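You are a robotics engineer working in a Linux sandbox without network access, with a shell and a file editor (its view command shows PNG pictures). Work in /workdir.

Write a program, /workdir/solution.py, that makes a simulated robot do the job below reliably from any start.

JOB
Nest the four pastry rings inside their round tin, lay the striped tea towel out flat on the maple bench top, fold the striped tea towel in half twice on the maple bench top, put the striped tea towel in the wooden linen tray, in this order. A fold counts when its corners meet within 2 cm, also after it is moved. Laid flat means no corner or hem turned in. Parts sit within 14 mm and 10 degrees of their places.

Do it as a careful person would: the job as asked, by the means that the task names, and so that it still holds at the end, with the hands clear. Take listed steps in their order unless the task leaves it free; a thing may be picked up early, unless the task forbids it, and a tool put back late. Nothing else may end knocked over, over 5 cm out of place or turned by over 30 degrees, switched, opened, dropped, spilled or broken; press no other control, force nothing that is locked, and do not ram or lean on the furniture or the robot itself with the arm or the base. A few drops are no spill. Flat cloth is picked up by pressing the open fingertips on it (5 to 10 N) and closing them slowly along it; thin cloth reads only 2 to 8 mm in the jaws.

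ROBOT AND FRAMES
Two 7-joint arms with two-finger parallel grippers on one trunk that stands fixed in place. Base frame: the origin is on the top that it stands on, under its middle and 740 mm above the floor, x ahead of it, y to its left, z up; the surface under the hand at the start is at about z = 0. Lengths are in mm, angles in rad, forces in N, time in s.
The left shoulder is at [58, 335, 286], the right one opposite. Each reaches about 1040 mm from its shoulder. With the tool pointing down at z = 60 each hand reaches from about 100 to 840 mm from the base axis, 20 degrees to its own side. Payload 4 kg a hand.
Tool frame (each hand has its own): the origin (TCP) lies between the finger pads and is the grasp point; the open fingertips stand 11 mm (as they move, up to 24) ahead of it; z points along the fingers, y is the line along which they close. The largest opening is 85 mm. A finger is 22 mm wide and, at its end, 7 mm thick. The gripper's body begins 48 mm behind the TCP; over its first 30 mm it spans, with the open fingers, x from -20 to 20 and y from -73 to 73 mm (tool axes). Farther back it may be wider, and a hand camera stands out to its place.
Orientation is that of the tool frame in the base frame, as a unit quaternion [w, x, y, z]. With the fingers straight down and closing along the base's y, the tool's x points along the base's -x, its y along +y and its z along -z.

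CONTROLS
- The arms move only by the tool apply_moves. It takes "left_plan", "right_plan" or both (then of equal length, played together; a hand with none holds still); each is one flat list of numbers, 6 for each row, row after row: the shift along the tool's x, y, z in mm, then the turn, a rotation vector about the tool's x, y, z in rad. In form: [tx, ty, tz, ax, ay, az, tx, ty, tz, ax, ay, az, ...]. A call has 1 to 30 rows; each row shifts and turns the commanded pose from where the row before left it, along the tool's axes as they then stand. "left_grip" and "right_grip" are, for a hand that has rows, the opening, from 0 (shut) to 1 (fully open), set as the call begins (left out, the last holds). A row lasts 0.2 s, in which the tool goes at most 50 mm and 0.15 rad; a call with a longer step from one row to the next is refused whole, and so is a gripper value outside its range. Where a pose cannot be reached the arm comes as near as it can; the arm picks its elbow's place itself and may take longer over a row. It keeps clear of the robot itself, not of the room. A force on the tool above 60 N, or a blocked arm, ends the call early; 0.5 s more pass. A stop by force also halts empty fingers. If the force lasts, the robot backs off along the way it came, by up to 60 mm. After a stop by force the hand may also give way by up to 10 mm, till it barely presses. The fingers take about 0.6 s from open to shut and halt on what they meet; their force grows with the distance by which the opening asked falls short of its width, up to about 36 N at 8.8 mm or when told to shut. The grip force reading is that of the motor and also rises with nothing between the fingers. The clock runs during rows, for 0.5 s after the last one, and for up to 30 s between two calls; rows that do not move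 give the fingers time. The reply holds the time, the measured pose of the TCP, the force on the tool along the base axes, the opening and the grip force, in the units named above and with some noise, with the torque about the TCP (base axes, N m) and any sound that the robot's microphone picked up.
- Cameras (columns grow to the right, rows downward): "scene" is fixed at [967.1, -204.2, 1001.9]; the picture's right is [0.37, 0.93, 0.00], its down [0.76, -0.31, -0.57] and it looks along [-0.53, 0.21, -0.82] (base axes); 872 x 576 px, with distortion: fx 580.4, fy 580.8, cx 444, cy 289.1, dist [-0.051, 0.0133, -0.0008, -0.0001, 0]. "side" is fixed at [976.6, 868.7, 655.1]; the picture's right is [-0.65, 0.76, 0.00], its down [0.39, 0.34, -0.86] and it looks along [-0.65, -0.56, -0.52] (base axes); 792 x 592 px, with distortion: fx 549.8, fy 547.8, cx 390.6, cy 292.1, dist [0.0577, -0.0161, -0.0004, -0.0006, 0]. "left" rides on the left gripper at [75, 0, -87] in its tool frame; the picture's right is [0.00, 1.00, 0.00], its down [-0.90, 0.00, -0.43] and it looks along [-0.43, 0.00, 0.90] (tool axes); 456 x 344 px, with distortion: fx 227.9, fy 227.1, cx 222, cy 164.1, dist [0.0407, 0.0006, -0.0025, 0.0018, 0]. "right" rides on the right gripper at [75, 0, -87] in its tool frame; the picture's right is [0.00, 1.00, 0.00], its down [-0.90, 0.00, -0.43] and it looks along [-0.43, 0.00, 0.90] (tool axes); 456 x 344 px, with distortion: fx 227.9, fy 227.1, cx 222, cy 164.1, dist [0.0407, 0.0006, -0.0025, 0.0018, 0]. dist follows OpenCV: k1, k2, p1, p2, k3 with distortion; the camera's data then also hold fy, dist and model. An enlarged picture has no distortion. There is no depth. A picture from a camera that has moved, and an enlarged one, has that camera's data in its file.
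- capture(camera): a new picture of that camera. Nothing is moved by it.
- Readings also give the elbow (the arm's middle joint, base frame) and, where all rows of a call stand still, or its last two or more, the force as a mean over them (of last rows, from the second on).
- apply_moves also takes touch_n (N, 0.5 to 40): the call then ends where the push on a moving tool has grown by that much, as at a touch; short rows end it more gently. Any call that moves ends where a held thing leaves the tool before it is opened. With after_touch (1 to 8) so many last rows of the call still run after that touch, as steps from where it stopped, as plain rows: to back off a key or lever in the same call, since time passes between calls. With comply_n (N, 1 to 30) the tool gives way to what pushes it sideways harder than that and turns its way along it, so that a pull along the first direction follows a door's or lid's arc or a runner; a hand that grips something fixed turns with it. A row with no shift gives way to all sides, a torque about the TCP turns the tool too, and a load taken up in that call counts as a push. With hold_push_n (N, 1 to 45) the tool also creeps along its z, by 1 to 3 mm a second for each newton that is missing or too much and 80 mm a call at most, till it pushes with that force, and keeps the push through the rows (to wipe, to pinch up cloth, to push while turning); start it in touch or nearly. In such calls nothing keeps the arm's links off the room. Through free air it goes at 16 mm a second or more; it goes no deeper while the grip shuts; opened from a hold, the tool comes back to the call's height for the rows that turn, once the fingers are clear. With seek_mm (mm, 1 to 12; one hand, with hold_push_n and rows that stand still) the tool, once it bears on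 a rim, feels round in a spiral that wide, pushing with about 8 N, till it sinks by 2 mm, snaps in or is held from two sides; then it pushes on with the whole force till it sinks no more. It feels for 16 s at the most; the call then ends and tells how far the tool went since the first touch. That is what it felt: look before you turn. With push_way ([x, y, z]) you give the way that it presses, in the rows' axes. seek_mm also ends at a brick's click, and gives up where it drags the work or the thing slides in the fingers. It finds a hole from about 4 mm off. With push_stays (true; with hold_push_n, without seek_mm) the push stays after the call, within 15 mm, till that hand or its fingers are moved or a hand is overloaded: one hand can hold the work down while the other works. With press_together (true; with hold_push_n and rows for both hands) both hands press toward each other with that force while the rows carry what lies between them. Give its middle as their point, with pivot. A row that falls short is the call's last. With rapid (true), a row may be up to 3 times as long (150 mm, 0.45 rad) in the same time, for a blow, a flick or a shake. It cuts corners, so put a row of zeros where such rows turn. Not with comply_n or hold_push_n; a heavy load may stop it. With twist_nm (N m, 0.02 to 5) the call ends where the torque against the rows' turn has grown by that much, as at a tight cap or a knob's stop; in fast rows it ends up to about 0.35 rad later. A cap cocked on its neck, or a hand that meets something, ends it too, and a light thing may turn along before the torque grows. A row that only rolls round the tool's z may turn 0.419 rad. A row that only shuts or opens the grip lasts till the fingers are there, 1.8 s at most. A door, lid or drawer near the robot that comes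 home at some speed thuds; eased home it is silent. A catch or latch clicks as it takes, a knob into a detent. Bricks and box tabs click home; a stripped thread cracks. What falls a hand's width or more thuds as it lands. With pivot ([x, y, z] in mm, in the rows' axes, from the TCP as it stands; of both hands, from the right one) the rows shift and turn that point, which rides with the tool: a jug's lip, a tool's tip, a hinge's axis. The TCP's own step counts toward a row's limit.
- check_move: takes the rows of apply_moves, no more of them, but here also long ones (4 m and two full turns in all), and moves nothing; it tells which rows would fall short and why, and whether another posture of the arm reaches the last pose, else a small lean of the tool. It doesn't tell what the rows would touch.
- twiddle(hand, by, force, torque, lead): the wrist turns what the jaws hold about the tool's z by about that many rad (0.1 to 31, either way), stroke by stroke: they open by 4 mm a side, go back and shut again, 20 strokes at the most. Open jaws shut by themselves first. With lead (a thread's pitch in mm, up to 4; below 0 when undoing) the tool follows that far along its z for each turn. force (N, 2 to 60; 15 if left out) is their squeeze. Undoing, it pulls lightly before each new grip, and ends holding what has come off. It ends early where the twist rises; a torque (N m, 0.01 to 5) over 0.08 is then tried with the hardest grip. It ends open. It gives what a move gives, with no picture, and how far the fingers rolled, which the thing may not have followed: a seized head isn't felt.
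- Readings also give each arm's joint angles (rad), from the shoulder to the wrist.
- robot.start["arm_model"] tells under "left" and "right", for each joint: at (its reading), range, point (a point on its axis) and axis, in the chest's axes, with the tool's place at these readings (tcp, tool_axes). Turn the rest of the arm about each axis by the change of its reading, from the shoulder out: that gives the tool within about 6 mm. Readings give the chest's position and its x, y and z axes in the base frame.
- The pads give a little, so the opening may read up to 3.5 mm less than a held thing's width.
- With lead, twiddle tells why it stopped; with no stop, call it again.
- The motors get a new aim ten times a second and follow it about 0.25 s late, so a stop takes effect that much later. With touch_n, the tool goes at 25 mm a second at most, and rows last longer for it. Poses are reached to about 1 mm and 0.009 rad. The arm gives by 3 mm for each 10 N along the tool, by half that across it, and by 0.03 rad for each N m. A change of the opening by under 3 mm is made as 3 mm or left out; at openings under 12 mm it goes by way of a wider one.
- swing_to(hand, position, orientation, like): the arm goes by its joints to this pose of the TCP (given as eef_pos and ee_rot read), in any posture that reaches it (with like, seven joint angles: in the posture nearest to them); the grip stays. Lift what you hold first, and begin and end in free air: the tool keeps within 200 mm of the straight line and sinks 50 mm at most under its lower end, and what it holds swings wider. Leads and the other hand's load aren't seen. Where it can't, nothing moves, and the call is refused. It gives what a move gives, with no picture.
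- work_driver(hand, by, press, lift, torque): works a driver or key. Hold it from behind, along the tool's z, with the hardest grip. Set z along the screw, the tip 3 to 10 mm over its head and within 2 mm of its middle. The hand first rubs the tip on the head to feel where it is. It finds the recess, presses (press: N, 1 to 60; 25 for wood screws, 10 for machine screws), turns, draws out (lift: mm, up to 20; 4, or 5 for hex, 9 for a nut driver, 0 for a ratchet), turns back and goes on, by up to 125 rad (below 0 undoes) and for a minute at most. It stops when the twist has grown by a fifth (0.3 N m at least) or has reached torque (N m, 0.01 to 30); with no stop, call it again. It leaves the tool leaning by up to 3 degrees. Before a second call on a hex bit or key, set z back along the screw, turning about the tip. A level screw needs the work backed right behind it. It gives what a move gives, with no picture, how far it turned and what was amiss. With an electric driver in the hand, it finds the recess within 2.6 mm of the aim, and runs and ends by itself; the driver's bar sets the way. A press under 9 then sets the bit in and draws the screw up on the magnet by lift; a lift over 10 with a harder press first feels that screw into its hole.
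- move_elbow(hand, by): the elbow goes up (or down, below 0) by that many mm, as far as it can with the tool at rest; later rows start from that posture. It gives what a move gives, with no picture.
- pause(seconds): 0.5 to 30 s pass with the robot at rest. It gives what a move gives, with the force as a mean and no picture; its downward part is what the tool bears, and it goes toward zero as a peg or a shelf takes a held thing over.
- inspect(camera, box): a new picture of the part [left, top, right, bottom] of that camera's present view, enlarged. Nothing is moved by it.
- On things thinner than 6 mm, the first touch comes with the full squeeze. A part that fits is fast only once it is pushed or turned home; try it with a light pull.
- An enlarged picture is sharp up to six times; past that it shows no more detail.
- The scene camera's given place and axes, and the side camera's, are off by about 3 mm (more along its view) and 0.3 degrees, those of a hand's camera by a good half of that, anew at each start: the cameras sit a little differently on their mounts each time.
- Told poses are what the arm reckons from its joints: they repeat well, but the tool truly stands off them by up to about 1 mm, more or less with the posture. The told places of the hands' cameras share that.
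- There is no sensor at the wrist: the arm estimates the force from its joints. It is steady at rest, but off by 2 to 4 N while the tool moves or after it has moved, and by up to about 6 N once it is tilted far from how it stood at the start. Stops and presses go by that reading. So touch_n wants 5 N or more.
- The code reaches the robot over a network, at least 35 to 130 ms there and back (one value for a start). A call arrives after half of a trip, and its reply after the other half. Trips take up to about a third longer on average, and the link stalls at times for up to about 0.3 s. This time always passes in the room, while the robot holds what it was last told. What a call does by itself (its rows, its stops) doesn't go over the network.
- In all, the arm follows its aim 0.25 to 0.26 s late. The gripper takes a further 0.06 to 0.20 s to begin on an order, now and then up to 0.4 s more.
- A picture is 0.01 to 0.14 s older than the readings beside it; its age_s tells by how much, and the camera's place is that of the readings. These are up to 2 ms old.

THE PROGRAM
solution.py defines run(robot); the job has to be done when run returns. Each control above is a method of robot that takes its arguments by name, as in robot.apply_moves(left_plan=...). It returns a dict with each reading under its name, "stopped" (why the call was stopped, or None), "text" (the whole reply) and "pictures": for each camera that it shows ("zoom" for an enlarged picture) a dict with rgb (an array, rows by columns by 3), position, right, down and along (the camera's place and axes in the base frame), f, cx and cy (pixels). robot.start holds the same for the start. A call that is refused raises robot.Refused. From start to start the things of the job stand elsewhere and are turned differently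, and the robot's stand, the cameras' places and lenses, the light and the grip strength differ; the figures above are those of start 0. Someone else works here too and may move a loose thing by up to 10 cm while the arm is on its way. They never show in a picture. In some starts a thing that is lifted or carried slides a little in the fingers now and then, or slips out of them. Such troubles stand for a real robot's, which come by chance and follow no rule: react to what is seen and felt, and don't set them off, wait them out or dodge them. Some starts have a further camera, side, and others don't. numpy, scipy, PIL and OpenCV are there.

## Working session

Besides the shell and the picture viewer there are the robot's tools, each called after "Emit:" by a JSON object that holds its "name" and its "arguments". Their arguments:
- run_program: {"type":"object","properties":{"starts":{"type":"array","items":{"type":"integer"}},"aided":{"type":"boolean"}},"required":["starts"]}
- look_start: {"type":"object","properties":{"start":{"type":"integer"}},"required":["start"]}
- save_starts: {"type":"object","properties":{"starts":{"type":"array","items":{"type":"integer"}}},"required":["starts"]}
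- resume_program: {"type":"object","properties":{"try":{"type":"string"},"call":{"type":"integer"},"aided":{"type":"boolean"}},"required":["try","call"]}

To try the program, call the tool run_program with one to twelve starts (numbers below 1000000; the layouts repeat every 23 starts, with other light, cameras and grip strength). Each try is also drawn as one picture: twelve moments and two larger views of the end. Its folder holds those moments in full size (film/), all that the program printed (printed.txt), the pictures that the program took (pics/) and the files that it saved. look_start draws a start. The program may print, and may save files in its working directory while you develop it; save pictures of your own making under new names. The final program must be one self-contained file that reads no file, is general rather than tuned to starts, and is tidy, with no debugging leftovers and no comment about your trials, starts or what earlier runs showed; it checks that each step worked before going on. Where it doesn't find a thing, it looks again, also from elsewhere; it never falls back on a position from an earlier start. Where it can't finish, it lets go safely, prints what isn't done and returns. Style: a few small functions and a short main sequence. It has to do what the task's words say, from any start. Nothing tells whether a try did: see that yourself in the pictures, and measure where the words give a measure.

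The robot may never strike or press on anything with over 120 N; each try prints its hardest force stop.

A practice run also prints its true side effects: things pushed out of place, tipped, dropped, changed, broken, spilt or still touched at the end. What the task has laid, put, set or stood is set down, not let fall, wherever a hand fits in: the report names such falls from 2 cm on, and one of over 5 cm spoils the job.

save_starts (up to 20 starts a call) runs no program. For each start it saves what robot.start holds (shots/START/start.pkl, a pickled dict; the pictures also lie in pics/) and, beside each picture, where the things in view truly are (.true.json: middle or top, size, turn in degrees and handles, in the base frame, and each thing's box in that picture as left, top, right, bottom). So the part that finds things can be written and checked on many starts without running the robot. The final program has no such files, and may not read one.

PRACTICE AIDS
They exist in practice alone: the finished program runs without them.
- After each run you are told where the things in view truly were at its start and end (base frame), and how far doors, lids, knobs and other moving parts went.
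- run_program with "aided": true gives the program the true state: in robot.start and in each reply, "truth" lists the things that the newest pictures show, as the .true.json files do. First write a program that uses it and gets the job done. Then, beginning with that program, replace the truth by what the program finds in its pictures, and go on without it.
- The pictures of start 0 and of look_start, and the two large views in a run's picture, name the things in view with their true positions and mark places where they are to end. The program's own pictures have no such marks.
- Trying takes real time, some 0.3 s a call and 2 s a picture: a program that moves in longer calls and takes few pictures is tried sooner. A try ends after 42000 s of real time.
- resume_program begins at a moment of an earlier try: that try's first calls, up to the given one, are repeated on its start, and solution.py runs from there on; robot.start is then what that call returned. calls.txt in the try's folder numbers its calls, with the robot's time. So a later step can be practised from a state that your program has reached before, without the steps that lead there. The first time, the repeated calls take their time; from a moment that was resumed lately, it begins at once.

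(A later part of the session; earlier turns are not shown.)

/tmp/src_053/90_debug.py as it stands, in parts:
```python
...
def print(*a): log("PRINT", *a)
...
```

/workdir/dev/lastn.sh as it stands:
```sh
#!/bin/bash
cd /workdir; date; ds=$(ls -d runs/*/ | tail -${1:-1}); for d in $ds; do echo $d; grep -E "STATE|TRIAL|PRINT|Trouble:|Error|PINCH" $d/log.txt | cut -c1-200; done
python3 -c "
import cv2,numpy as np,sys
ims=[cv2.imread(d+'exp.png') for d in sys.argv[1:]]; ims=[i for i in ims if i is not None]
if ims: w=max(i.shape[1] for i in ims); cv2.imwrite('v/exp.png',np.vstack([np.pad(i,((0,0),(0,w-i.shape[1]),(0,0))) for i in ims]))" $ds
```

Emit:
{"name": "run_program", "arguments": {"starts": [124,125,126,127,128,129,130,131], "aided": true}}

```text
start 124: the program ran to its end; ended at 199 s after 134 calls; force stops 0; side effects: striped towel is still touched; picture: runs/054_start124/film.png
truly, at the start (base frame, mm): shallow round tin middle [503.0, 492.0, 17.0], turned 26.0 degrees; red pastry ring middle [524.0, 357.0, 24.0], turned -87.0 degrees; yellow pastry ring middle [398.0, 257.0, 14.0], turned -42.0 degrees; green pastry ring middle [308.0, 472.0, 24.0], turned -19.0 degrees; blue pastry ring middle [450.0, 366.0, 24.0], turned 142.0 degrees; striped tea towel middle [406.0, 64.0, 21.0], its own corners [[397.0, 95.0, 1.0], [304.0, -20.0, 1.0], [418.0, -6.0, 26.0], [551.0, 177.0, 2.0]], 21% lying open; maple bench top top [182.0, 30.0, 0.0], turned 90.0 degrees; wooden linen tray top [328.0, -384.0, 6.0], turned 76.0 degrees; long drying board middle [398.0, 395.0, 5.0], turned 100.0 degrees
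truly, at the end (base frame, mm): shallow round tin middle [503.0, 492.0, 17.0], turned 26.0 degrees; red pastry ring middle [524.0, 357.0, 24.0], turned -87.0 degrees; yellow pastry ring middle [392.0, 264.0, 14.0], turned -48.0 degrees; green pastry ring middle [308.0, 472.0, 24.0], turned -19.0 degrees; blue pastry ring middle [450.0, 366.0, 24.0], turned 142.0 degrees; striped tea towel middle [395.0, 101.0, 37.0], its own corners [[535.0, 28.0, 1.0], [531.0, 24.0, 4.0], [254.0, 23.0, 4.0], [256.0, 31.0, 1.0]], 29% lying open; maple bench top top [182.0, 30.0, 0.0], turned 90.0 degrees; wooden linen tray top [327.0, -411.0, 6.0], turned 76.0 degrees; long drying board middle [398.0, 395.0, 5.0], turned 100.0 degrees; cream bakery box right side middle [315.0, -32.0, -308.0], turned to 0.0 degrees (shut 90.0, open 0.0); cream bakery box right back ear middle [315.0, 66.0, -308.0], turned to 0.0 degrees (shut 90.0, open 0.0); cream bakery box right front ear middle [315.0, -132.0, -308.0], turned to -0.0 degrees (shut 90.0, open 0.0); cream bakery box right lid wing middle [305.0, 162.0, -308.0], turned to 0.0 degrees (shut 90.0, open 0.0); cream bakery box middle [212.0, -32.0, -308.0], turned 0.0 degrees; cream bakery box back wall middle [212.0, 67.0, -308.0], turned to -0.0 degrees (shut 90.0, open 0.0); cream bakery box front wall middle [212.0, -130.0, -308.0], turned to -0.0 degrees (shut 90.0, open 0.0)
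truly, parts that move: cream bakery box right front ear turns from 90 (shut) to 0 (open) degrees: -0 at the start, -0 to -0 on the way, -0 at the end; cream bakery box inner wall turns from 90 (shut) to 0 (open) degrees: 0 at the start, 0 to 0 on the way, 0 at the end; cream bakery box wall top turns from 90 (shut) to 0 (open) degrees: -0 at the start, -0 to -0 on the way, -0 at the end; cream bakery box front wall turns from 90 (shut) to 0 (open) degrees: -0 at the start, -0 to -0 on the way, -0 at the end; cream bakery box right lid wing turns from 90 (shut) to 0 (open) degrees: 0 at the start, 0 to 0 on the way, 0 at the end; cream bakery box right back ear turns from 90 (shut) to 0 (open) degrees: 0 at the start, 0 to 0 on the way, 0 at the end; cream bakery box right side turns from 90 (shut) to 0 (open) degrees: 0 at the start, 0 to 0 on the way, 0 at the end; cream bakery box lid turns from 90 (shut) to 0 (open) degrees: 0 at the start, 0 to 0 on the way, 0 at the end

start 125: the program ran to its end; ended at 289 s after 184 calls; force stops 0; side effects: linen tray was pushed out of place; picture: runs/054_start125/film.png
truly, at the start (base frame, mm): shallow round tin middle [496.0, 541.0, 17.0], turned 28.0 degrees; red pastry ring middle [509.0, 426.0, 24.0], turned 160.0 degrees; yellow pastry ring middle [389.0, 324.0, 14.0], turned 114.0 degrees; green pastry ring middle [333.0, 537.0, 24.0], turned -87.0 degrees; blue pastry ring middle [423.0, 445.0, 24.0], turned -87.0 degrees; striped tea towel middle [359.0, 122.0, 20.0], its own corners [[356.0, 164.0, 1.0], [270.0, 27.0, 1.0], [376.0, 66.0, 19.0], [479.0, 259.0, 1.0]], 19% lying open; maple bench top top [182.0, 130.0, 0.0], turned 90.0 degrees; wooden linen tray top [364.0, -282.0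, 6.0], turned 96.0 degrees; long drying board middle [425.0, 493.0, 5.0], turned 93.0 degrees; wooden linen tray middle [364.0, -282.0, 15.0], turned 96.0 degrees
truly, at the end (base frame, mm): shallow round tin middle [496.0, 541.0, 17.0], turned 28.0 degrees; red pastry ring middle [509.0, 426.0, 24.0], turned 160.0 degrees; yellow pastry ring middle [384.0, 332.0, 14.0], turned 111.0 degrees; green pastry ring middle [333.0, 537.0, 24.0], turned -87.0 degrees; blue pastry ring middle [423.0, 445.0, 24.0], turned -87.0 degrees; striped tea towel middle [398.0, -198.0, 10.0], its own corners [[282.0, -119.0, 8.0], [278.0, -135.0, 7.0], [274.0, -137.0, 22.0], [280.0, -119.0, 10.0]], 27% lying open; maple bench top top [182.0, 130.0, 0.0], turned 90.0 degrees; wooden linen tray top [395.0, -205.0, 6.0], turned 96.0 degrees; wooden linen tray middle [395.0, -205.0, 15.0], turned 96.0 degrees; long drying board middle [425.0, 493.0, 5.0], turned 93.0 degrees

start 126: the program ran to its end; ended at 299 s after 189 calls; force stops 0; side effects: linen tray was pushed out of place; picture: runs/054_start126/film.png
truly, at the start (base frame, mm): shallow round tin middle [510.0, 376.0, 17.0], turned -44.0 degrees; red pastry ring middle [448.0, 524.0, 15.0], turned 176.0 degrees; yellow pastry ring middle [351.0, 255.0, 14.0], turned -152.0 degrees; green pastry ring middle [312.0, 448.0, 24.0], turned -90.0 degrees; blue pastry ring middle [451.0, 211.0, 14.0], turned -89.0 degrees; striped tea towel middle [380.0, -18.0, 21.0], its own corners [[374.0, 23.0, 5.0], [291.0, -113.0, 1.0], [405.0, -75.0, 18.0], [507.0, 107.0, 2.0]], 19% lying open; maple bench top top [182.0, 30.0, 0.0], turned 90.0 degrees; wooden linen tray top [331.0, -372.0, 6.0],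 turned 79.0 degrees; long drying board middle [402.0, 400.0, 5.0], turned 90.0 degrees
truly, at the end (base frame, mm): shallow round tin middle [510.0, 376.0, 17.0], turned -44.0 degrees; red pastry ring middle [448.0, 524.0, 15.0], turned 176.0 degrees; yellow pastry ring middle [361.0, 285.0, 14.0], turned -148.0 degrees; green pastry ring middle [312.0, 448.0, 24.0], turned -90.0 degrees; blue pastry ring middle [411.0, 256.0, 29.0], turned -45.0 degrees; striped tea towel middle [397.0, -196.0, 11.0], its own corners [[308.0, -89.0, 10.0], [309.0, -94.0, 7.0], [295.0, -102.0, 7.0], [314.0, -89.0, 10.0]], 26% lying open; maple bench top top [182.0, 30.0, 0.0], turned 90.0 degrees; wooden linen tray top [394.0, -206.0, 6.0], turned 78.0 degrees; wooden linen tray middle [394.0, -206.0, 15.0], turned 78.0 degrees; long drying board middle [402.0, 400.0, 5.0], turned 90.0 degrees
truly, parts that move: cream bakery box right front ear turns from 90 (shut) to 0 (open) degrees: -0 at the start, -0 to -0 on the way, -0 at the end; cream bakery box inner wall turns from 90 (shut) to 0 (open) degrees: 0 at the start, 0 to 0 on the way, 0 at the end; cream bakery box wall top turns from 90 (shut) to 0 (open) degrees: -0 at the start, -0 to -0 on the way, -0 at the end; cream bakery box front wall turns from 90 (shut) to 0 (open) degrees: -0 at the start, -0 to -0 on the way, -0 at the end; cream bakery box right side turns from 90 (shut) to 0 (open) degrees: 0 at the start, 0 to 0 on the way, 0 at the end; cream bakery box right back ear turns from 90 (shut) to 0 (open) degrees: 0 at the start, 0 to 0 on the way, 0 at the end; cream bakery box right lid wing turns from 90 (shut) to 0 (open) degrees: 0 at the start, 0 to 0 on the way, 0 at the end; cream bakery box back wall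 turns from 90 (shut) to 0 (open) degrees: -0 at the start, -0 to -0 on the way, -0 at the end

start 127: the program ran to its end; ended at 276 s after 170 calls; force stops 0; side effects: linen tray was pushed out of place; picture: runs/054_start127/film.png
truly, at the start (base frame, mm): shallow round tin middle [507.0, 499.0, 17.0], turned 167.0 degrees; red pastry ring middle [395.0, 593.0, 24.0], turned -105.0 degrees; yellow pastry ring middle [402.0, 321.0, 14.0], turned 134.0 degrees; green pastry ring middle [335.0, 591.0, 24.0], turned -87.0 degrees; blue pastry ring middle [368.0, 463.0, 24.0], turned -122.0 degrees; striped tea towel middle [374.0, 87.0, 19.0], its own corners [[369.0, 123.0, 1.0], [308.0, -17.0, 1.0], [396.0, 31.0, 22.0], [478.0, 233.0, 2.0]], 20% lying open; maple bench top top [182.0, 130.0, 0.0], turned 90.0 degrees; wooden linen tray top [331.0, -299.0, 6.0], turned 89.0 degrees; wooden linen tray middle [331.0, -299.0, 15.0], turned 89.0 degrees
truly, at the end (base frame, mm): shallow round tin middle [507.0, 499.0, 17.0], turned 167.0 degrees; red pastry ring middle [395.0, 593.0, 24.0], turned -105.0 degrees; yellow pastry ring middle [400.0, 319.0, 14.0], turned 136.0 degrees; green pastry ring middle [335.0, 591.0, 24.0], turned -87.0 degrees; blue pastry ring middle [368.0, 463.0, 24.0], turned -122.0 degrees; striped tea towel middle [390.0, -196.0, 12.0], its own corners [[276.0, -115.0, 9.0], [274.0, -130.0, 7.0], [276.0, -124.0, 10.0], [284.0, -115.0, 10.0]], 24% lying open; maple bench top top [182.0, 130.0, 0.0], turned 90.0 degrees; wooden linen tray top [389.0, -205.0, 6.0], turned 90.0 degrees; wooden linen tray middle [389.0, -205.0, 15.0], turned 90.0 degrees; long drying board middle [402.0, 500.0, 5.0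], turned 90.0 degrees
truly, parts that move: cream bakery box right back ear turns from 90 (shut) to 0 (open) degrees: 0 at the start, 0 to 0 on the way, 0 at the end; cream bakery box right lid wing turns from 90 (shut) to 0 (open) degrees: 0 at the start, 0 to 0 on the way, 0 at the end; cream bakery box right side turns from 90 (shut) to 0 (open) degrees: 0 at the start, 0 to 0 on the way, 0 at the end; cream bakery box back wall turns from 90 (shut) to 0 (open) degrees: -0 at the start, -0 to -0 on the way, -0 at the end; cream bakery box lid turns from 90 (shut) to 0 (open) degrees: 0 at the start, 0 to 0 on the way, 0 at the end; cream bakery box right front ear turns from 90 (shut) to 0 (open) degrees: -0 at the start, -0 to -0 on the way, -0 at the end; cream bakery box front wall turns from 90 (shut) to 0 (open) degrees: -0 at the start, -0 to -0 on the way, -0 at the end; cream bakery box wall top turns from 90 (shut) to 0 (open) degrees: -0 at the start, -0 to -0 on the way, -0 at the end

start 128: the program ran to its end; ended at 412 s after 257 calls; force stops 0; side effects: striped towel is still touched; picture: runs/054_start128/film.png
truly, at the start (base frame, mm): shallow round tin middle [514.0, 484.0, 17.0], turned 54.0 degrees; red pastry ring middle [296.0, 480.0, 24.0], turned 123.0 degrees; yellow pastry ring middle [404.0, 349.0, 14.0], turned 87.0 degrees; green pastry ring middle [327.0, 559.0, 24.0], turned -43.0 degrees; blue pastry ring middle [398.0, 455.0, 24.0], turned -89.0 degrees; striped tea towel middle [370.0, 170.0, 20.0], its own corners [[366.0, 205.0, 1.0], [277.0, 84.0, 1.0], [393.0, 112.0, 22.0], [502.0, 294.0, 1.0]], 20% lying open; maple bench top top [182.0, 130.0, 0.0], turned 90.0 degrees; wooden linen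 tray top [374.0, -285.0, 6.0], turned 83.0 degrees; long drying board middle [403.0, 503.0, 5.0], turned 91.0 degrees
truly, at the end (base frame, mm): shallow round tin middle [514.0, 484.0, 17.0], turned 54.0 degrees; red pastry ring middle [296.0, 480.0, 24.0], turned 123.0 degrees; yellow pastry ring middle [385.0, 388.0, 14.0], turned 76.0 degrees; green pastry ring middle [327.0, 559.0, 24.0], turned -43.0 degrees; blue pastry ring middle [398.0, 455.0, 24.0], turned -89.0 degrees; striped tea towel middle [361.0, 166.0, 13.0], its own corners [[289.0, -26.0, 2.0], [316.0, 316.0, 56.0], [441.0, 190.0, 1.0], [544.0, 4.0, 1.0]], 37% lying open; maple bench top top [182.0, 130.0, 0.0], turned 90.0 degrees; wooden linen tray top [374.0, -285.0, 6.0], turned 83.0 degrees; long drying board middle [403.0, 503.0, 5.0], turned 91.0 degrees; wooden linen tray middle [374.0, -285.0, 15.0], turned 83.0 degrees; cream bakery box right lid wing middle [305.0, 262.0, -308.0], turned to 0.0 degrees (shut 90.0, open 0.0); cream bakery box lid flap middle [212.0, 348.0, -308.0], turned to 0.0 degrees (shut 90.0, open 0.0); cream bakery box lid middle [212.0, 260.0, -308.0], turned to 0.0 degrees (shut 90.0, open 0.0); cream bakery box right back ear middle [315.0, 166.0, -308.0], turned to 0.0 degrees (shut 90.0, open 0.0); cream bakery box back wall middle [212.0, 167.0, -308.0], turned to -0.0 degrees (shut 90.0, open 0.0); small pan clasp middle [286.0, 564.0, -282.0], turned to 90.0 degrees (shut 0.0, open 90.0)
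truly, parts that move: cream bakery box right lid wing turns from 90 (shut) to 0 (open) degrees: 0 at the start, 0 to 0 on the way, 0 at the end; cream bakery box right back ear turns from 90 (shut) to 0 (open) degrees: 0 at the start, 0 to 0 on the way, 0 at the end; cream bakery box right side turns from 90 (shut) to 0 (open) degrees: 0 at the start, 0 to 0 on the way, 0 at the end; cream bakery box lid turns from 90 (shut) to 0 (open) degrees: 0 at the start, 0 to 0 on the way, 0 at the end; cream bakery box lid flap turns from 90 (shut) to 0 (open) degrees: 0 at the start, 0 to 0 on the way, 0 at the end; cream bakery box back wall turns from 90 (shut) to 0 (open) degrees: -0 at the start, -0 to -0 on the way, -0 at the end; cream bakery box right front ear turns from 90 (shut) to 0 (open) degrees: -0 at the start, -0 to -0 on the way, -0 at the end; cream bakery box front wall turns from 90 (shut) to 0 (open) degrees: -0 at the start, -0 to -0 on the way, -0 at the end

start 129: the program ran to its end; ended at 393 s after 233 calls; force stops 0; side effects: none; picture: runs/054_start129/film.png
truly, at the start (base frame, mm): shallow round tin middle [504.0, 477.0, 17.0], turned 77.0 degrees; red pastry ring middle [288.0, 527.0, 24.0], turned -24.0 degrees; yellow pastry ring middle [332.0, 460.0, 24.0], turned 54.0 degrees; green pastry ring middle [318.0, 597.0, 24.0], turned -27.0 degrees; blue pastry ring middle [343.0, 296.0, 14.0], turned -105.0 degrees; striped tea towel middle [347.0, 204.0, 21.0], its own corners [[351.0, 244.0, 1.0], [239.0, 131.0, 1.0], [353.0, 134.0, 20.0], [507.0, 300.0, 2.0]], 21% lying open; maple bench top top [182.0, 130.0, 0.0], turned 90.0 degrees; wooden linen tray top [381.0, -271.0, 6.0], turned 91.0 degrees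; long drying board middle [388.0, 507.0, 5.0], turned 91.0 degrees; wooden linen tray middle [381.0, -271.0, 15.0], turned 91.0 degrees
truly, at the end (base frame, mm): shallow round tin middle [504.0, 477.0, 17.0], turned 77.0 degrees; red pastry ring middle [288.0, 527.0, 24.0], turned -24.0 degrees; yellow pastry ring middle [332.0, 460.0, 24.0], turned 54.0 degrees; green pastry ring middle [318.0, 597.0, 24.0], turned -27.0 degrees; blue pastry ring middle [218.0, 286.0, 14.0], turned -33.0 degrees; striped tea towel middle [411.0, 125.0, 1.0], its own corners [[552.0, -120.0, 2.0], [595.0, 342.0, 0.0], [263.0, 364.0, 1.0], [227.0, -96.0, 1.0]], 98% lying open; maple bench top top [182.0, 130.0, 0.0], turned 90.0 degrees; wooden linen tray top [381.0, -271.0, 6.0], turned 91.0 degrees; long drying board middle [388.0, 507.0, 5.0], turned 91.0 degrees; wooden linen tray middle [381.0, -271.0, 15.0], turned 91.0 degrees; cream bakery box front wall middle [212.0, -30.0, -308.0], turned to -0.0 degrees (shut 90.0, open 0.0); cream bakery box right front ear middle [315.0, -32.0, -308.0], turned to -0.0 degrees (shut 90.0, open 0.0); cream bakery box wall top middle [212.0, -55.0, -308.0], turned to -0.0 degrees (shut 90.0, open 0.0); cream bakery box inner wall middle [212.0, -79.0, -308.0], turned to 0.0 degrees (shut 90.0, open 0.0); cream bakery box right lid wing middle [305.0, 262.0, -308.0], turned to 0.0 degrees (shut 90.0, open 0.0); cream bakery box lid flap middle [212.0, 348.0, -308.0], turned to 0.0 degrees (shut 90.0, open 0.0)
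truly, parts that move: cream bakery box right lid wing turns from 90 (shut) to 0 (open) degrees: 0 at the start, 0 to 0 on the way, 0 at the end; cream bakery box right back ear turns from 90 (shut) to 0 (open) degrees: 0 at the start, 0 to 0 on the way, 0 at the end; cream bakery box lid turns from 90 (shut) to 0 (open) degrees: 0 at the start, 0 to 0 on the way, 0 at the end; cream bakery box right side turns from 90 (shut) to 0 (open) degrees: 0 at the start, 0 to 0 on the way, 0 at the end; cream bakery box lid flap turns from 90 (shut) to 0 (open) degrees: 0 at the start, 0 to 0 on the way, 0 at the end; cream bakery box back wall turns from 90 (shut) to 0 (open) degrees: -0 at the start, -0 to -0 on the way, -0 at the end; cream bakery box right front ear turns from 90 (shut) to 0 (open) degrees: -0 at the start, -0 to -0 on the way, -0 at the end; cream bakery box front wall turns from 90 (shut) to 0 (open) degrees: -0 at the start, -0 to -0 on the way, -0 at the end

start 130: the program ran to its end; ended at 110 s after 76 calls; force stops 1, the hardest at 101 N; side effects: striped towel is still touched; picture: runs/054_start130/film.png
truly, at the start (base frame, mm): shallow round tin middle [525.0, 498.0, 16.0], turned 116.0 degrees; red pastry ring middle [397.0, 450.0, 24.0], turned -90.0 degrees; yellow pastry ring middle [332.0, 372.0, 24.0], turned 5.0 degrees; green pastry ring middle [312.0, 448.0, 24.0], turned -90.0 degrees; blue pastry ring middle [338.0, 232.0, 14.0], turned 8.0 degrees; striped tea towel middle [360.0, 0.0, 21.0], its own corners [[359.0, 38.0, 1.0], [265.0, -87.0, 1.0], [388.0, -59.0, 20.0], [489.0, 133.0, 2.0]], 21% lying open; maple bench top top [182.0, 30.0, 0.0], turned 90.0 degrees; wooden linen tray top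 [348.0, -394.0, 6.0], turned 86.0 degrees; long drying board middle [402.0, 400.0, 5.0], turned 90.0 degrees
truly, at the end (base frame, mm): shallow round tin middle [525.0, 498.0, 16.0], turned 116.0 degrees; red pastry ring middle [397.0, 450.0, 24.0], turned -90.0 degrees; yellow pastry ring middle [332.0, 372.0, 24.0], turned 5.0 degrees; green pastry ring middle [312.0, 448.0, 24.0], turned -90.0 degrees; blue pastry ring middle [340.0, 232.0, 14.0], turned 6.0 degrees; striped tea towel middle [422.0, 28.0, 6.0], its own corners [[588.0, 256.0, 8.0], [569.0, -211.0, 3.0], [301.0, -160.0, 12.0], [322.0, 199.0, 25.0]], 89% lying open; maple bench top top [182.0, 30.0, 0.0], turned 90.0 degrees; wooden linen tray top [348.0, -394.0, 6.0], turned 86.0 degrees; long drying board middle [402.0, 400.0, 5.0], turned 90.0 degrees; wooden linen tray middle [348.0, -394.0, 15.0], turned 86.0 degrees

start 131: the program ran to its end; ended at 279 s after 180 calls; force stops 0; side effects: none; picture: runs/054_start131/film.png
truly, at the start (base frame, mm): shallow round tin middle [441.0, 631.0, 17.0], turned -177.0 degrees; red pastry ring middle [464.0, 482.0, 24.0], turned 76.0 degrees; yellow pastry ring middle [342.0, 415.0, 20.0], turned 106.0 degrees; green pastry ring middle [294.0, 567.0, 24.0], turned -79.0 degrees; blue pastry ring middle [395.0, 489.0, 24.0], turned -79.0 degrees; striped tea towel middle [323.0, 188.0, 23.0], its own corners [[332.0, 223.0, 1.0], [259.0, 82.0, 2.0], [349.0, 130.0, 31.0], [436.0, 328.0, 2.0]], 20% lying open; maple bench top top [182.0, 180.0, 0.0], turned 90.0 degrees; wooden linen tray top [360.0, -210.0, 6.0], turned 102.0 degrees; wooden linen tray middle [360.0, -210.0, 15.0], turned 102.0 degrees; long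 drying board middle [391.0, 537.0, 5.0], turned 101.0 degrees
truly, at the end (base frame, mm): shallow round tin middle [441.0, 631.0, 17.0], turned -177.0 degrees; red pastry ring middle [464.0, 482.0, 24.0], turned 76.0 degrees; yellow pastry ring middle [342.0, 415.0, 20.0], turned 106.0 degrees; green pastry ring middle [294.0, 567.0, 24.0], turned -79.0 degrees; blue pastry ring middle [395.0, 489.0, 24.0], turned -79.0 degrees; striped tea towel middle [389.0, -199.0, 11.0], its own corners [[261.0, -149.0, 9.0], [267.0, -133.0, 7.0], [260.0, -146.0, 12.0], [264.0, -147.0, 10.0]], 25% lying open; maple bench top top [182.0, 180.0, 0.0], turned 90.0 degrees; wooden linen tray top [391.0, -206.0, 6.0], turned 102.0 degrees; wooden linen tray middle [391.0, -206.0, 15.0], turned 102.0 degrees; long drying board middle [391.0, 537.0, 5.0], turned 101.0 degrees
truly, parts that move: cream bakery box right front ear turns from 90 (shut) to 0 (open) degrees: -0 at the start, -0 to -0 on the way, -0 at the end; cream bakery box inner wall turns from 90 (shut) to 0 (open) degrees: 0 at the start, 0 to 0 on the way, 0 at the end; cream bakery box wall top turns from 90 (shut) to 0 (open) degrees: -0 at the start, -0 to -0 on the way, -0 at the end; cream bakery box front wall turns from 90 (shut) to 0 (open) degrees: -0 at the start, -0 to -0 on the way, -0 at the end; cream bakery box right side turns from 90 (shut) to 0 (open) degrees: 0 at the start, 0 to 0 on the way, 0 at the end; cream bakery box right lid wing turns from 90 (shut) to 0 (open) degrees: 0 at the start, 0 to 0 on the way, 0 at the end; cream bakery box right back ear turns from 90 (shut) to 0 (open) degrees: 0 at the start, 0 to 0 on the way, 0 at the end; cream bakery box lid turns from 90 (shut)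 to 0 (open) degrees: 0 at the start, 0 to 0 on the way, 0 at the end
```

```bash
cd /workdir; python3 dev/sum7.py 054; python3 dev/sum8.py 054 | sed 's/\[np.*//'; dev/lastn.sh 8 >/dev/null; python3 -c "
import cv2; print(cv2.imread('v/exp.png').shape)"
```

```text
124 !var 56 0.70! tL434 H I D |F1 ->6,10 |F2 l2.3 r2.6 !fingers did not get hold of both open hems!
125 !var 56 0.45! tL459 H I D |F1 ->4,13 |F2 l3.0 r4.8 [0,16,12,0] ->23,16/25 =25 |T l6.3 r10.0 jamjam =24 !off [5.0, 5.7] -2.62!
126 !var 56 0.45! tL415 H I D |F1 ->9,12 |F2 l0.0 l3.2 r5.0 [0,3,14,2] ->14,15/18 =19 |T l6.5 r7.6 =23 !off [0.2, 9.1] -1.97!
127 !var 56 0.70! tL426 H I D |F1 ->7,6 |F2 l3.0 r4.6 [0,12,10,3] ->32,8/33 =34 |T l4.6 r7.2 =18 !off [0.5, 11.4] -2.10!
128 !var 56 0.70! tL433 H I D O D s1 I tL ? H I !towel would not lie flat!
129 !var 56 0.45! tL460 H I D O D D s1 I tL459 H I D !towel would not lie flat!
130 !var 56 0.45! tL422 H I !stopped in row 16 (left hand): force on to!
131 !var 56 0.45! tL403 H I D |F1 ->7,7 |F2 l3.6 r4.4 [0,3,14,2] ->11,6/14 =14 |T l6.8 r8.5 =17 !off [0.3, 11.9] -4.59!
124 F1 far v,u,z -3 5 2 | near 1 9 3 
125 F1 far v,u,z 1 4 2 | near -0 3 13 
    fold_a v [-24,-1,1,-6] u [1,-3,3,3] z [1,0,1,16] 3D 25 2D 25
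    move_f v [-15,0,0,-17] u [3,-1,1,7] z [0,1,3,15] 3D 24 2D 20
126 F1 far v,u,z -7 4 4 | near 3 12 0 
    fold_a v [-16,-1,1,-5] u [0,4,-4,8] z [0,2,3,2] 3D 19 2D 18
    move_f v [-5,-1,1,-17] u [1,3,-3,12] z [0,3,3,0] 3D 23 2D 23
127 F1 far v,u,z -6 2 4 | near 4 5 0 
    fold_a v [-32,-1,1,-4] u [-8,2,-2,4] z [0,0,1,1] 3D 34 2D 34
    move_f v [-15,0,0,-9] u [6,4,-4,4] z [0,2,3,3] 3D 18 2D 18
131 F1 far v,u,z -3 5 6 | near -3 5 4 
    fold_a v [-13,-1,1,0] u [1,2,-2,2] z [0,0,1,3] 3D 14 2D 14
    move_f v [14,-1,1,2] u [-6,2,-2,2] z [0,2,3,5] 3D 17 2D 17
(1025, 1400, 3)[ WARN:0@0.033] global loadsave.cpp:275 findDecoder imread_('runs/054_start128/exp.png'): can't open/read file: check file path/integrity
[ WARN:0@0.033] global loadsave.cpp:275 findDecoder imread_('runs/054_start129/exp.png'): can't open/read file: check file path/integrity
[ WARN:0@0.033] global loadsave.cpp:275 findDecoder imread_('runs/054_start130/exp.png'): can't open/read file: check file path/integrity
```

View /workdir/v/exp.png

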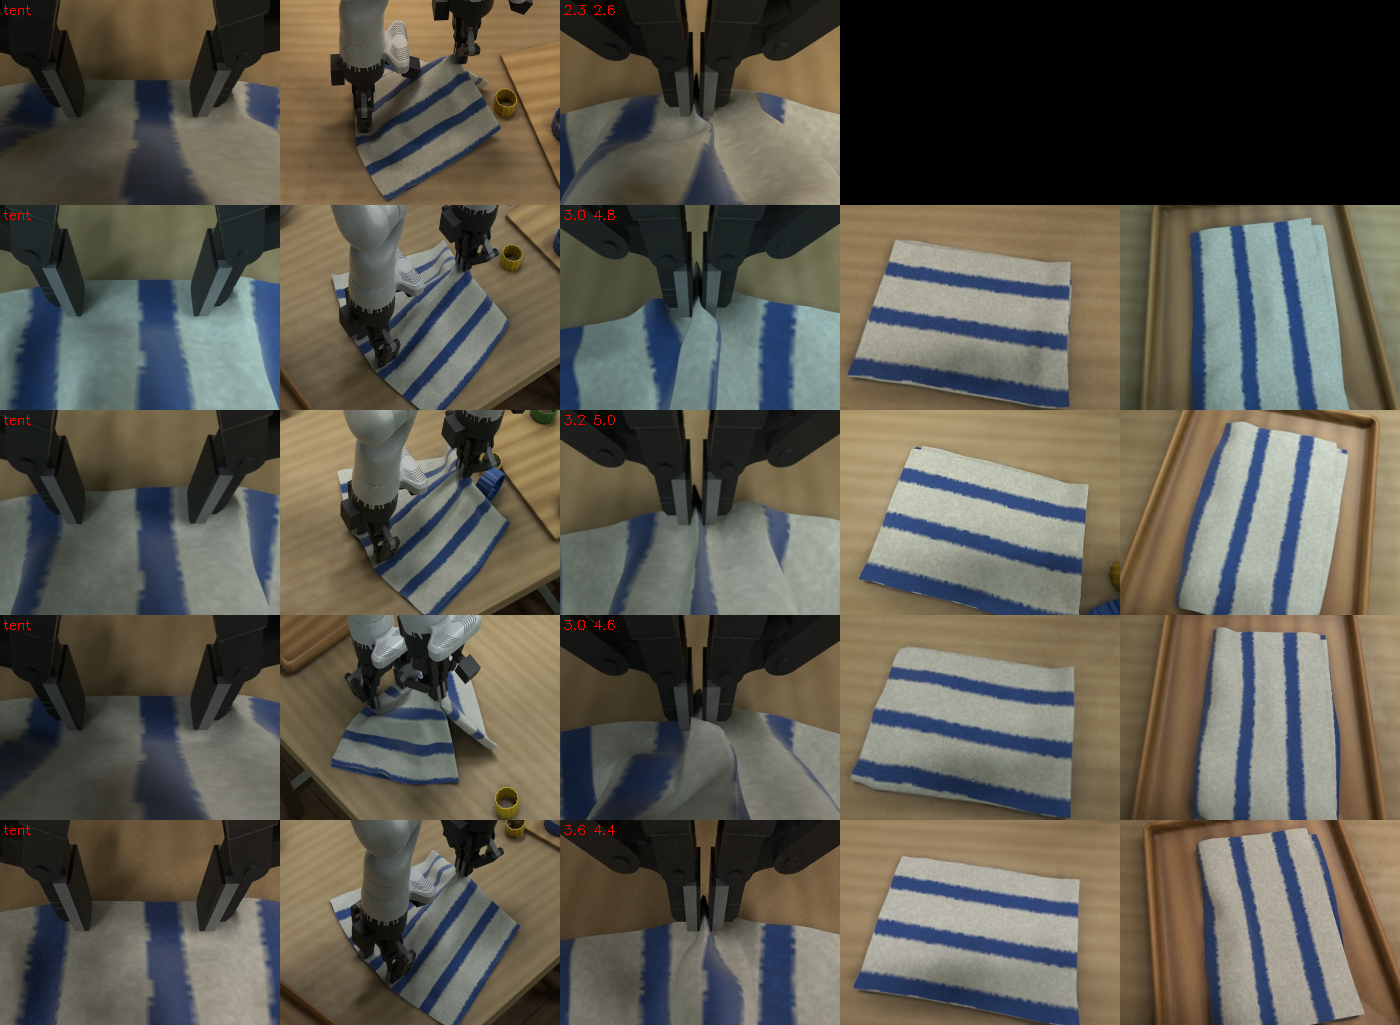

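```bash
cd /workdir; grep -h " real " runs/054_start*/log.txt; ls -l --time-style=+%H:%M runs/054_start*/log.txt | awk '{print $6,$7}'; tail -8 runs/054_start130/log.txt | cut -c1-330; for s in 128 129; do echo $s; grep -E "STEP|SEEN|span" runs/054_start$s/log.txt | grep -v -E "stretch|slide_cloth" | sed 's/pairs.*all [0-9]*//' | cut -c1-190; done; python3 dev/sum8.py 043 049 | sed 's/\[np.*//' | grep fold_a
```

```text
[134|198] real 1367.70
[184|289] real 2114.56
[189|298] real 2115.15
[170|276] real 1965.83
[257|412] real 3043.08
[233|393] real 2640.71
[76|110] real 766.77
[180|279] real 1802.48
03:37 runs/054_start124/log.txt
03:49 runs/054_start125/log.txt
03:49 runs/054_start126/log.txt
03:46 runs/054_start127/log.txt
04:04 runs/054_start128/log.txt
03:58 runs/054_start129/log.txt
03:26 runs/054_start130/log.txt
03:44 runs/054_start131/log.txt
[72|100] STEP stretch
[73|102]    mv l[419,206,355] F[-3,-1,-1] w2.2/12.8 j[0.7,0.2,0.5] r[420,-144,354] F[-1,1,0] w2.2/14.3 j[1.1,0.3,0.8] 7
[74|104]    mv l[419,215,354] F[-2,-2,0] w2.2/12.9 j[0.7,0.2,0.5] r[420,-153,354] F[3,2,-1] w2.2/14.1 j[1.1,0.2,0.8] 12 stopped in row 5 (right hand): the force on the tool changed by as much as was asked; the commanded pose now lies on the row's line, as far along as the tool got
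[74|104] span 361.90
[75|106]    mv l[620,213,344] F[-1,-1,-1] w2.2/12.8 j[0.4,0.7,0.5] r[620,-151,344] F[-2,0,0] w2.2/14.2 j[0.5,0.8,0.7] 7
[76|110]    mv l[321,210,54] F[-2,0,2] w2.2/13.0 j[0.7,0.5,0.3] r[317,-149,50] F[1,2,2] w2.2/14.2 j[1.1,0.6,0.6] 16 stopped in row 16 (left hand): the force on the tool passed its limit at 101 N (the readings are from after the stop); the commanded pose is now the measured one
[76|110] PRINT stopped in row 16 (left hand): the force on the tool passed its limit at 101 N (the readings are from after the stop); the commanded pose is now the measured one
[76|110] real 766.77
128
[13|15] STEP spread_towel
[15|18] SEEN open 0.2 top 61 area 0.21 miss [0,2,13,0] len [208,134,4277,53]  T [[366,205,1],[277,84,1],[393,112,22],[502,294,1]] S [[448,302],[266,202],[287,72],[500,293]]
[26|32] STEP trailL
[30|42] SEEN open 0.24 top 315 area 0.10 miss [1952821,1,7,0] len [1953018,113,100,1952930]  T [[432,289,63],[490,115,2],[294,162,1],[395,369,275]] S [[1866979,-574102],[325,252],[299,159],[
[44|63] span 433.90
[44|63] STEP take_long_hem
[47|69] SEEN open 0.46 top 85 area 0.37 miss [7,1,2,4] len [46,389,248,442]  T [[402,176,1],[554,-83,35],[300,11,10],[524,354,36]] S [[504,318],[548,312],[313,8],[526,-118]]
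[53|75] SEEN open 0.51 top 75 area 0.36 miss [2,1,1,1] len [74,331,247,347]  T [[399,182,1],[572,-89,9],[302,12,9],[523,355,36]] S [[532,281],[461,302],[302,11],[532,-66]]
[74|102] STEP lay_inward
[76|106] span 359.13
[90|128] SEEN open 0.87 top 32 area 0.89 miss [0,1,8,1] len [303,446,292,470]  T [[593,364,2],[565,-110,1],[258,-68,13],[271,368,2]] S [[576,361],[275,364],[275,-81],[565,-109]]
[90|128] STEP draw_into_place
[99|144] SEEN open 0.95 top 33 area 0.97 miss [2,12,4,0] len [319,444,331,472]  T [[531,405,5],[530,-71,1],[195,-56,3],[231,345,1]] S [[536,402],[218,387],[199,-57],[530,-69]]
[109|158] STEP lay_outward
[111|163] span 395.79
[118|175] SEEN open 0.78 top 23 area 0.73 miss [1,20,2,1] len [238,452,248,468]  T [[581,375,-62],[585,-84,-56],[343,-86,1],[359,372,1]] S [[577,378],[339,368],[329,-84],[576,-90]]
[118|175] STEP draw_into_place
[127|191] SEEN open 0.94 top 26 area 0.96 miss [7,18,4,6] len [331,458,317,470]  T [[548,380,1],[551,-79,1],[250,-89,1],[238,381,1]] S [[553,384],[222,370],[234,-88],[551,-86]]
[127|191] STEP smooth_corner1
[139|212] SEEN open 0.94 top 24 area 0.96 miss [5,10,3,6] len [328,456,316,470]  T [[547,381,1],[551,-79,1],[251,-88,1],[230,383,1]] S [[551,383],[223,370],[234,-86],[551,-86]]
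[160|244] STEP lay_inward
[162|249] span 367.97
[176|270] SEEN open 0.61 top 37 area 0.61 miss [0,14,26,8] len [259,421,302,292]  T [[328,362,1],[362,-73,1],[406,32,2],[577,352,1]] S [[577,349],[318,332],[312,-89],[576,57]]
[187|287] STEP trailL
[191|299] SEEN ? AttributeError("'NoneType' object has no attribute 'outline'")
[196|314] SEEN open 0.28 top 188 area 0.17 miss [1,0,5,6] len [180,102,143,150]  T [[401,150,4],[348,342,157],[458,247,9],[501,45,1]] S [[533,191],[357,205],[381,107],[507,45]]
[208|338] span 411.64
[208|338] STEP take_long_hem
[211|344] SEEN open 0.37 top 81 area 0.25 miss [10,2,0,1] len [65,406,1,414]  T [[364,66,1],[478,320,50],[480,261,1],[517,-64,38]] S [[498,313],[541,309],[509,-95],[510,-95]]
[217|352] SEEN open 0.41 top 81 area 0.27 miss [2,6,1,13] len [86,231,260,363]  T [[369,72,1],[477,320,50],[482,264,1],[562,-68,1]] S [[531,278],[449,297],[346,95],[533,-86]]
[227|366] STEP lay_inward
[229|371] span 307.29
[243|392] SEEN open 0.38 top 44 area 0.39 miss [13,10,1,14] len [49,404,290,399]  T [[291,-51,1],[294,344,24],[447,156,1],[547,-2,1]] S [[370,337],[322,349],[273,-52],[559,-9]]
129
[13|16] STEP spread_towel
[15|19] SEEN open 0.21 top 72 area 0.24 miss [3,9,2,13] len [180,181,158,178]  T [[351,244,1],[239,131,1],[353,134,20],[507,300,2]] S [[509,300],[337,295],[259,131],[416,150]]
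[26|35] STEP trailL
[30|46] SEEN open 0.31 top 313 area 0.16 miss [16,2,5,1] len [236,83,204,142]  T [[381,401,46],[455,95,2],[379,152,20],[395,368,273]] S [[519,196],[292,261],[276,179],[451,74]]
[42|69] span 460.10
[42|69] STEP take_long_hem
[45|74] SEEN open 0.53 top 73 area 0.26 miss [319,5,818,0] len [361,908,818,712]  T [[379,216,1],[516,-81,21],[285,41,2],[528,367,33]] S [[557,738],[549,376],[1374,-2],[557,27]]
[51|81] SEEN open 0.56 top 73 area 0.40 miss [1,26,1,15] len [93,303,293,398]  T [[377,218,1],[513,-55,1],[281,45,2],[528,367,33]] S [[528,282],[438,305],[283,45],[528,-116]]
[61|99] STEP lay_inward
[63|103] span 377.61
[77|125] SEEN open 0.92 top 31 area 0.89 miss [1,1,20,0] len [309,404,297,468]  T [[592,394,3],[589,-75,0],[290,-41,1],[307,352,2]] S [[576,392],[278,334],[280,-69],[576,-76]]
[77|125] STEP draw_into_place
[86|140] SEEN open 0.94 top 30 area 0.97 miss [2,6,16,0] len [329,410,324,472]  T [[559,399,4],[552,-73,1],[243,-35,1],[274,357,2]] S [[561,400],[239,347],[229,-63],[553,-73]]
[96|159] STEP lay_outward
[98|165] span 404.86
[105|178] SEEN open 0.82 top 32 area 0.78 miss [1,2,4,0] len [251,453,264,467]  T [[586,367,-64],[583,-88,-56],[315,-91,12],[326,355,8]] S [[577,369],[326,357],[313,-96],[577,-98]]
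[105|178] STEP draw_into_place
[114|192] SEEN open 0.88 top 66 area 0.86 miss [9,9,3,1] len [258,433,297,477]  T [[545,402,4],[602,-61,-17],[281,-80,12],[315,353,2]] S [[555,406],[305,344],[280,-87],[577,-70]]
[114|192] STEP draw_into_place
[123|208] SEEN open 0.88 top 50 area 0.91 miss [8,23,4,6] len [272,454,337,462]  T [[492,404,4],[560,-44,2],[230,-71,12],[253,372,2]] S [[500,408],[234,376],[228,-77],[564,-49]]
[123|208] STEP smooth_corner1
[135|228] SEEN open 0.88 top 49 area 0.91 miss [8,21,4,8] len [270,453,337,463]  T [[492,404,4],[560,-44,2],[230,-71,12],[253,372,2]] S [[500,408],[236,374],[229,-78],[564,-50]]
[145|243] STEP lay_inward
[147|248] span 362.93
[161|270] SEEN open 0.73 top 37 area 0.72 miss [9,18,5,12] len [264,381,240,467]  T [[311,355,1],[342,-58,2],[544,-99,1],[570,358,1]] S [[576,362],[315,330],[319,-51],[554,-104]]
[176|291] STEP trailL
[180|304] SEEN open 0.21 top 329 area 0.12 miss [1,1,5,9] len [148,112,78,170]  T [[452,167,3],[381,354,329],[338,344,51],[411,50,1]] S [[482,206],[345,192],[349,81],[419,48]]
[192|323] span 459.96
[192|323] STEP take_long_hem
[195|329] SEEN open 0.45 top 90 area 0.30 miss [13,11,1,1] len [257,304,34,360]  T [[403,36,1],[510,352,90],[325,271,1],[540,-102,38]] S [[539,395],[318,265],[511,31],[546,36]]
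[201|335] SEEN open 0.49 top 74 area 0.35 miss [1,6,0,0] len [224,333,87,372]  T [[403,36,1],[530,360,1],[326,267,1],[540,-102,38]] S [[533,357],[326,271],[449,-38],[533,-15]]
[211|354] STEP lay_inward
[213|359] span 392.77
[227|382] SEEN open 0.97 top 18 area 0.93 miss [3,8,5,5] len [296,471,309,478]  T [[587,-111,2],[600,355,-10],[273,359,1],[270,-106,1]] S [[576,362],[281,366],[268,-105],[576,-115]]
[227|382] STEP draw_into_place
    fold_a v [-14,-2,2,-6] u [3,3,-3,10] z [0,2,2,8] 3D 17 2D 17
    fold_a v [-10,-3,3,-5] u [0,1,-1,5] z [0,2,2,3] 3D 13 2D 13
    fold_a v [-9,-3,3,-2] u [7,3,-3,0] z [0,10,9,10] 3D 18 2D 16
    fold_a v [-12,-1,1,-9] u [-2,2,-2,4] z [0,2,3,12] 3D 15 2D 13
    fold_a v [-13,3,-3,-20] u [4,-1,1,23] z [0,1,3,6] 3D 35 2D 35
    fold_a v [-11,-3,3,-5] u [1,2,-2,4] z [0,0,0,9] 3D 14 2D 14
    fold_a v [-37,16,-16,-19] u [-5,-6,6,13] z [0,3,6,5] 3D 54 2D 54
    fold_a v [-15,-1,1,-7] u [4,3,-3,9] z [0,2,2,5] 3D 18 2D 18
    fold_a v [-13,3,-3,-5] u [0,-3,3,9] z [0,1,2,8] 3D 16 2D 16
    fold_a v [7,17,-17,-21] u [-7,-10,10,17] z [0,5,0,5] 3D 47 2D 47
    fold_a v [8,18,-18,-22] u [-10,-9,9,19] z [0,3,0,6] 3D 48 2D 48
    fold_a v [-9,-1,1,-10] u [1,1,-1,2] z [0,2,2,3] 3D 12 2D 12
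    fold_a v [-14,3,-3,-6] u [-8,-2,2,11] z [0,0,3,14] 3D 25 2D 21
    fold_a v [-10,9,-9,-21] u [3,-6,6,18] z [0,0,1,3] 3D 40 2D 40
    fold_a v [-11,-2,2,-3] u [6,2,-2,-2] z [0,0,3,6] 3D 15 2D 15
    fold_a v [-17,0,0,-18] u [1,2,-2,16] z [0,1,2,6] 3D 26 2D 25
    fold_a v [-13,1,-1,-6] u [3,0,0,4] z [0,2,3,3] 3D 14 2D 14
    fold_a v [-5,5,-5,-2] u [3,1,-1,2] z [0,1,3,3] 3D 11 2D 11
    fold_a v [-13,-1,1,-10] u [5,-1,1,1] z [0,0,9,7] 3D 18 2D 15
    fold_a v [-19,16,-16,-23] u [4,-7,7,11] z [0,5,1,6] 3D 44 2D 44
```

```bash
cd /workdir; cat dev/wood2.py; python3 dev/wood2.py 054_; cut -c1-300 dev/w.py; for s in 124 125 126 127 131; do grep -m1 "STEP fold_along" runs/054_start$s/log.txt; grep -m1 "STEP move_folded" runs/054_start$s/log.txt; done; n=$(grep -m1 "STEP fold_along" runs/054_start127/log.txt | sed 's/\[\([0-9]*\).*/\1/'); sed -n "$((n-3)),$((n+2))p" runs/054_start127/calls.txt | cut -c1-100; grep -A22 "STEP take_middle" runs/054_start127/log.txt | cut -c1-190; cat dev/u2.py
```

```text
"""wood2.py run... -> dev/w.py with wood colours and mount errors of those tries, keyed by the scene camera"""
import sys,pickle,glob,re
T={}
for pat in sys.argv[1:]:
  for d in glob.glob(f'/workdir/runs/{pat}*'):
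    w={}
    for f in sorted(glob.glob(d+'/p*.pkl')):
        p=pickle.load(open(f,'rb')); w.setdefault(p['camera'],[round(float(v),1) for v in p['wood']])
        if p['camera']=='scene': key=int(abs(sum(p['position']))*10)
        if len(w)==3: break
    m=[eval(re.findall(r'\[[^\[]*\]$',l.strip())[0]) for l in open(d+'/log.txt') if '< mount_error' in l]
    T[key]=(int(d.split('start')[1]),w,m)
open('/workdir/dev/w.py','w').write(f"""TRIES = {T}
def resumed(robot):
    n, w, m = TRIES[min(TRIES, key=lambda k: abs(k - abs(sum(robot.start['pictures']['scene']['position'])) * 10))]
    bot = Bot(robot); bot.wood = {{k: np.float32(v) for k, v in w.items()}}; bot.mounts = dict(zip(HANDS, np.array(m))); bot.n = n; V['aided'] = 1; return bot
""")
print(sorted(T))
[13286, 13574, 15646, 15732, 20049, 25765, 28020, 37817]
TRIES = {15732: (126, {'left': [158.0, 140.0, 101.0], 'right': [184.0, 166.0, 126.0], 'scene': [188.0, 165.0, 123.0]}, [[-1.4, -0.4, -0.3], [-0.5, 0.3, 2.7]]), 13574: (129, {'left': [211.0, 159.0, 107.0], 'right': [206.0, 168.0, 119.0], 'scene': [218.0, 178.0, 127.0]}, [[0.8, -1.1, -0.1], [0.3, -2.3
def resumed(robot):
    n, w, m = TRIES[min(TRIES, key=lambda k: abs(k - abs(sum(robot.start['pictures']['scene']['position'])) * 10))]
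    bot = Bot(robot); bot.wood = {k: np.float32(v) for k, v in w.items()}; bot.mounts = dict(zip(HANDS, np.array(m))); bot.n = n; V['aided'] = 1; return bot
[112|174] STEP fold_along
[116|191] STEP fold_along
[158|247] STEP move_folded
[113|176] STEP fold_along
[167|259] STEP move_folded
[105|173] STEP fold_along
[148|236] STEP move_folded
[114|183] STEP fold_along
[158|243] STEP move_folded
102 167.0 s apply_moves
103 168.9 s apply_moves
104 172.8 s apply_moves
105 172.9 s inspect
106 177.6 s apply_moves
107 179.6 s apply_moves
[105|173] STEP take_middle_line
[106|178]    mv l[396,213,35] F[0,0,0] w55.9/0.1 j[0.4,0.6,0.1] r[394,2,34] F[0,0,0] w56.2/0.0 j[1.0,0.8,0.4] 16
[107|180]    mv l[396,214,22] F[0,1,9] w56.2/1.6 j[0.4,0.6,0.1] r[395,2,22] F[-2,-1,7] w56.6/0.9 j[1.0,0.8,0.4] 7
[108|181]    mv l[397,214,23] F[1,1,10] w47.1/2.2 j[0.4,0.6,0.1] 1
[109|182]    mv l[397,213,25] F[1,1,9] w37.6/1.5 j[0.4,0.6,0.1] 1
[110|183]    mv l[396,213,26] F[0,0,10] w28.1/1.8 j[0.4,0.6,0.1] 1
[111|184]    mv l[397,213,26] F[1,0,9] w18.2/2.9 j[0.4,0.6,0.1] 1
[112|185]    mv l[396,213,26] F[-1,0,8] w9.5/1.8 j[0.4,0.6,0.1] 1
[113|186]    mv l[395,214,28] F[0,0,0] w9.1/0.1 j[0.4,0.6,0.1] 1
[114|188]    mv l[395,214,28] F[-1,-1,1] w3.0/41.6 j[0.4,0.6,0.1] 1
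[115|189]    mv l[395,214,46] F[-1,0,0] w3.0/41.5 j[0.4,0.6,0.1] 1
[115|189] PINCH l3.0/42 
[116|191]    mv l[395,164,161] F[0,-2,-2] w3.0/41.9 j[0.6,0.3,0.2] 8
[119|193]    mv r[396,3,24] F[0,0,10] w47.1/2.0 j[1.0,0.8,0.4] 1
[120|194]    mv r[397,3,25] F[0,1,10] w37.6/2.2 j[1.0,0.8,0.4] 1
[121|195]    mv r[396,3,26] F[1,1,9] w28.1/1.5 j[1.0,0.8,0.4] 1
[122|196]    mv r[396,4,27] F[1,1,8] w18.2/2.6 j[1.0,0.8,0.4] 1
[123|197]    mv r[397,4,27] F[1,1,8] w12.2/12.3 j[1.0,0.8,0.4] 1
[124|198]    mv r[396,2,30] F[1,1,2] w10.3/5.0 j[1.0,0.8,0.4] 1
[125|199]    mv r[397,2,31] F[0,-1,5] w6.5/23.5 j[1.0,0.8,0.4] 1
[126|200]    mv r[395,1,46] F[0,0,-1] w4.6/41.2 j[1.0,0.7,0.4] 1
[126|200] PINCH r4.6/41 
[127|200] STEP fold_along

def look2(bot, tag, p=None, w=320, h=270, cam='scene'):
    c = state(bot, tag); V.setdefault('c0', c)
    if p is not None: snap(bot, cam, np.array(p, float), w, h, tag, 380)
def mid_tips(bot): return (tips_of(bot.pose('left')) + tips_of(bot.pose('right'))) / 2
def rel(bot, tag, v, u, pic=True):
    bot.robot.capture(camera='scene'); c, t = tt(); q = c[V['order']]; o = q[:, :2] - q[1:3, :2].mean(0)
    log('STATE', tag, 'v', _c(o @ v), 'u', _c(o @ u), 'z', _c(q[:, 2]), 'all', f'{max(norm(a - b) for a in c for b in c):.0f}', 'at', _c(q[1:3].mean(0)), 'top', t['top_z'])
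    if pic: snap(bot, 'scene', at_height(mid_tips(bot)[:2] + 35 * v, 15), 320, 270, tag, 380)
def t_step(bot):
    tray = measure_tray(bot); sheet = fit_sheet(see_towel(bot, "left", (290, 115), 350, (280, 360), 7))
    V['order'] = [3, 2, 1, 0] if bot.n in (116,) else [1, 0, 3, 2]
    inward = across(unit(sheet.corners[0] - sheet.corners[3])); rel(bot, 'before', inward, across(inward), False)
    at, hold, inward = take_crease(bot, sheet); rel(bot, f'pinched {bot.opening("left")} {bot.opening("right")}', inward, across(inward))
    way = -rect_axes(tray)[1]; v, u = -way, across(-way)
    turn, rim = bearing(way) - bearing(-inward), tray.at - way * (TRAY_SIZE[1] - TRAY_WALL) / 2
    bend, start = crossing((at, inward), (rim, way)), rim - 55 * way
    carry(bot, hold, [((1 - t) ** 2 * at + 2 * t * (1 - t) * bend + t ** 2 * start, 20, turn * t) for t in np.linspace(0.2, 1, 5)], 20); rel(bot, 'turned', v, u)
    for part in RIM:
        carry(bot, hold, [(rim + ahead * way, z, turn) for ahead, z in part], 20); rel(bot, f'{part[-1]}', v, u)
    carry(bot, hold, [(tray.at + (FOLDED_HANG - 9 - TOWEL_SHORT / 4) * way, TRAY_FLOOR + 9, turn)], 20); rel(bot, 'laid', v, u)
    release(bot, hold, 24); rel(bot, 'released', v, u, False); bot.park(['left'])
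    s = fit_sheet(see_towel(bot, "right", tray.at, 400, (340, 340), TRAY_FLOOR + 7)); rel(bot, 'END', v, u, False)
    snap(bot, 'right', at_height(tray.at, 10), 340, 287, 'end', 380)
RIM = [[(-25, 46), (25, 46)], [(60, 34)], [(85, 29)], [(110, 24)]]
def _run(robot):
    bot = resumed(robot)
    try: t_step(bot)
    finally: sheet_out('exp', 4)
```

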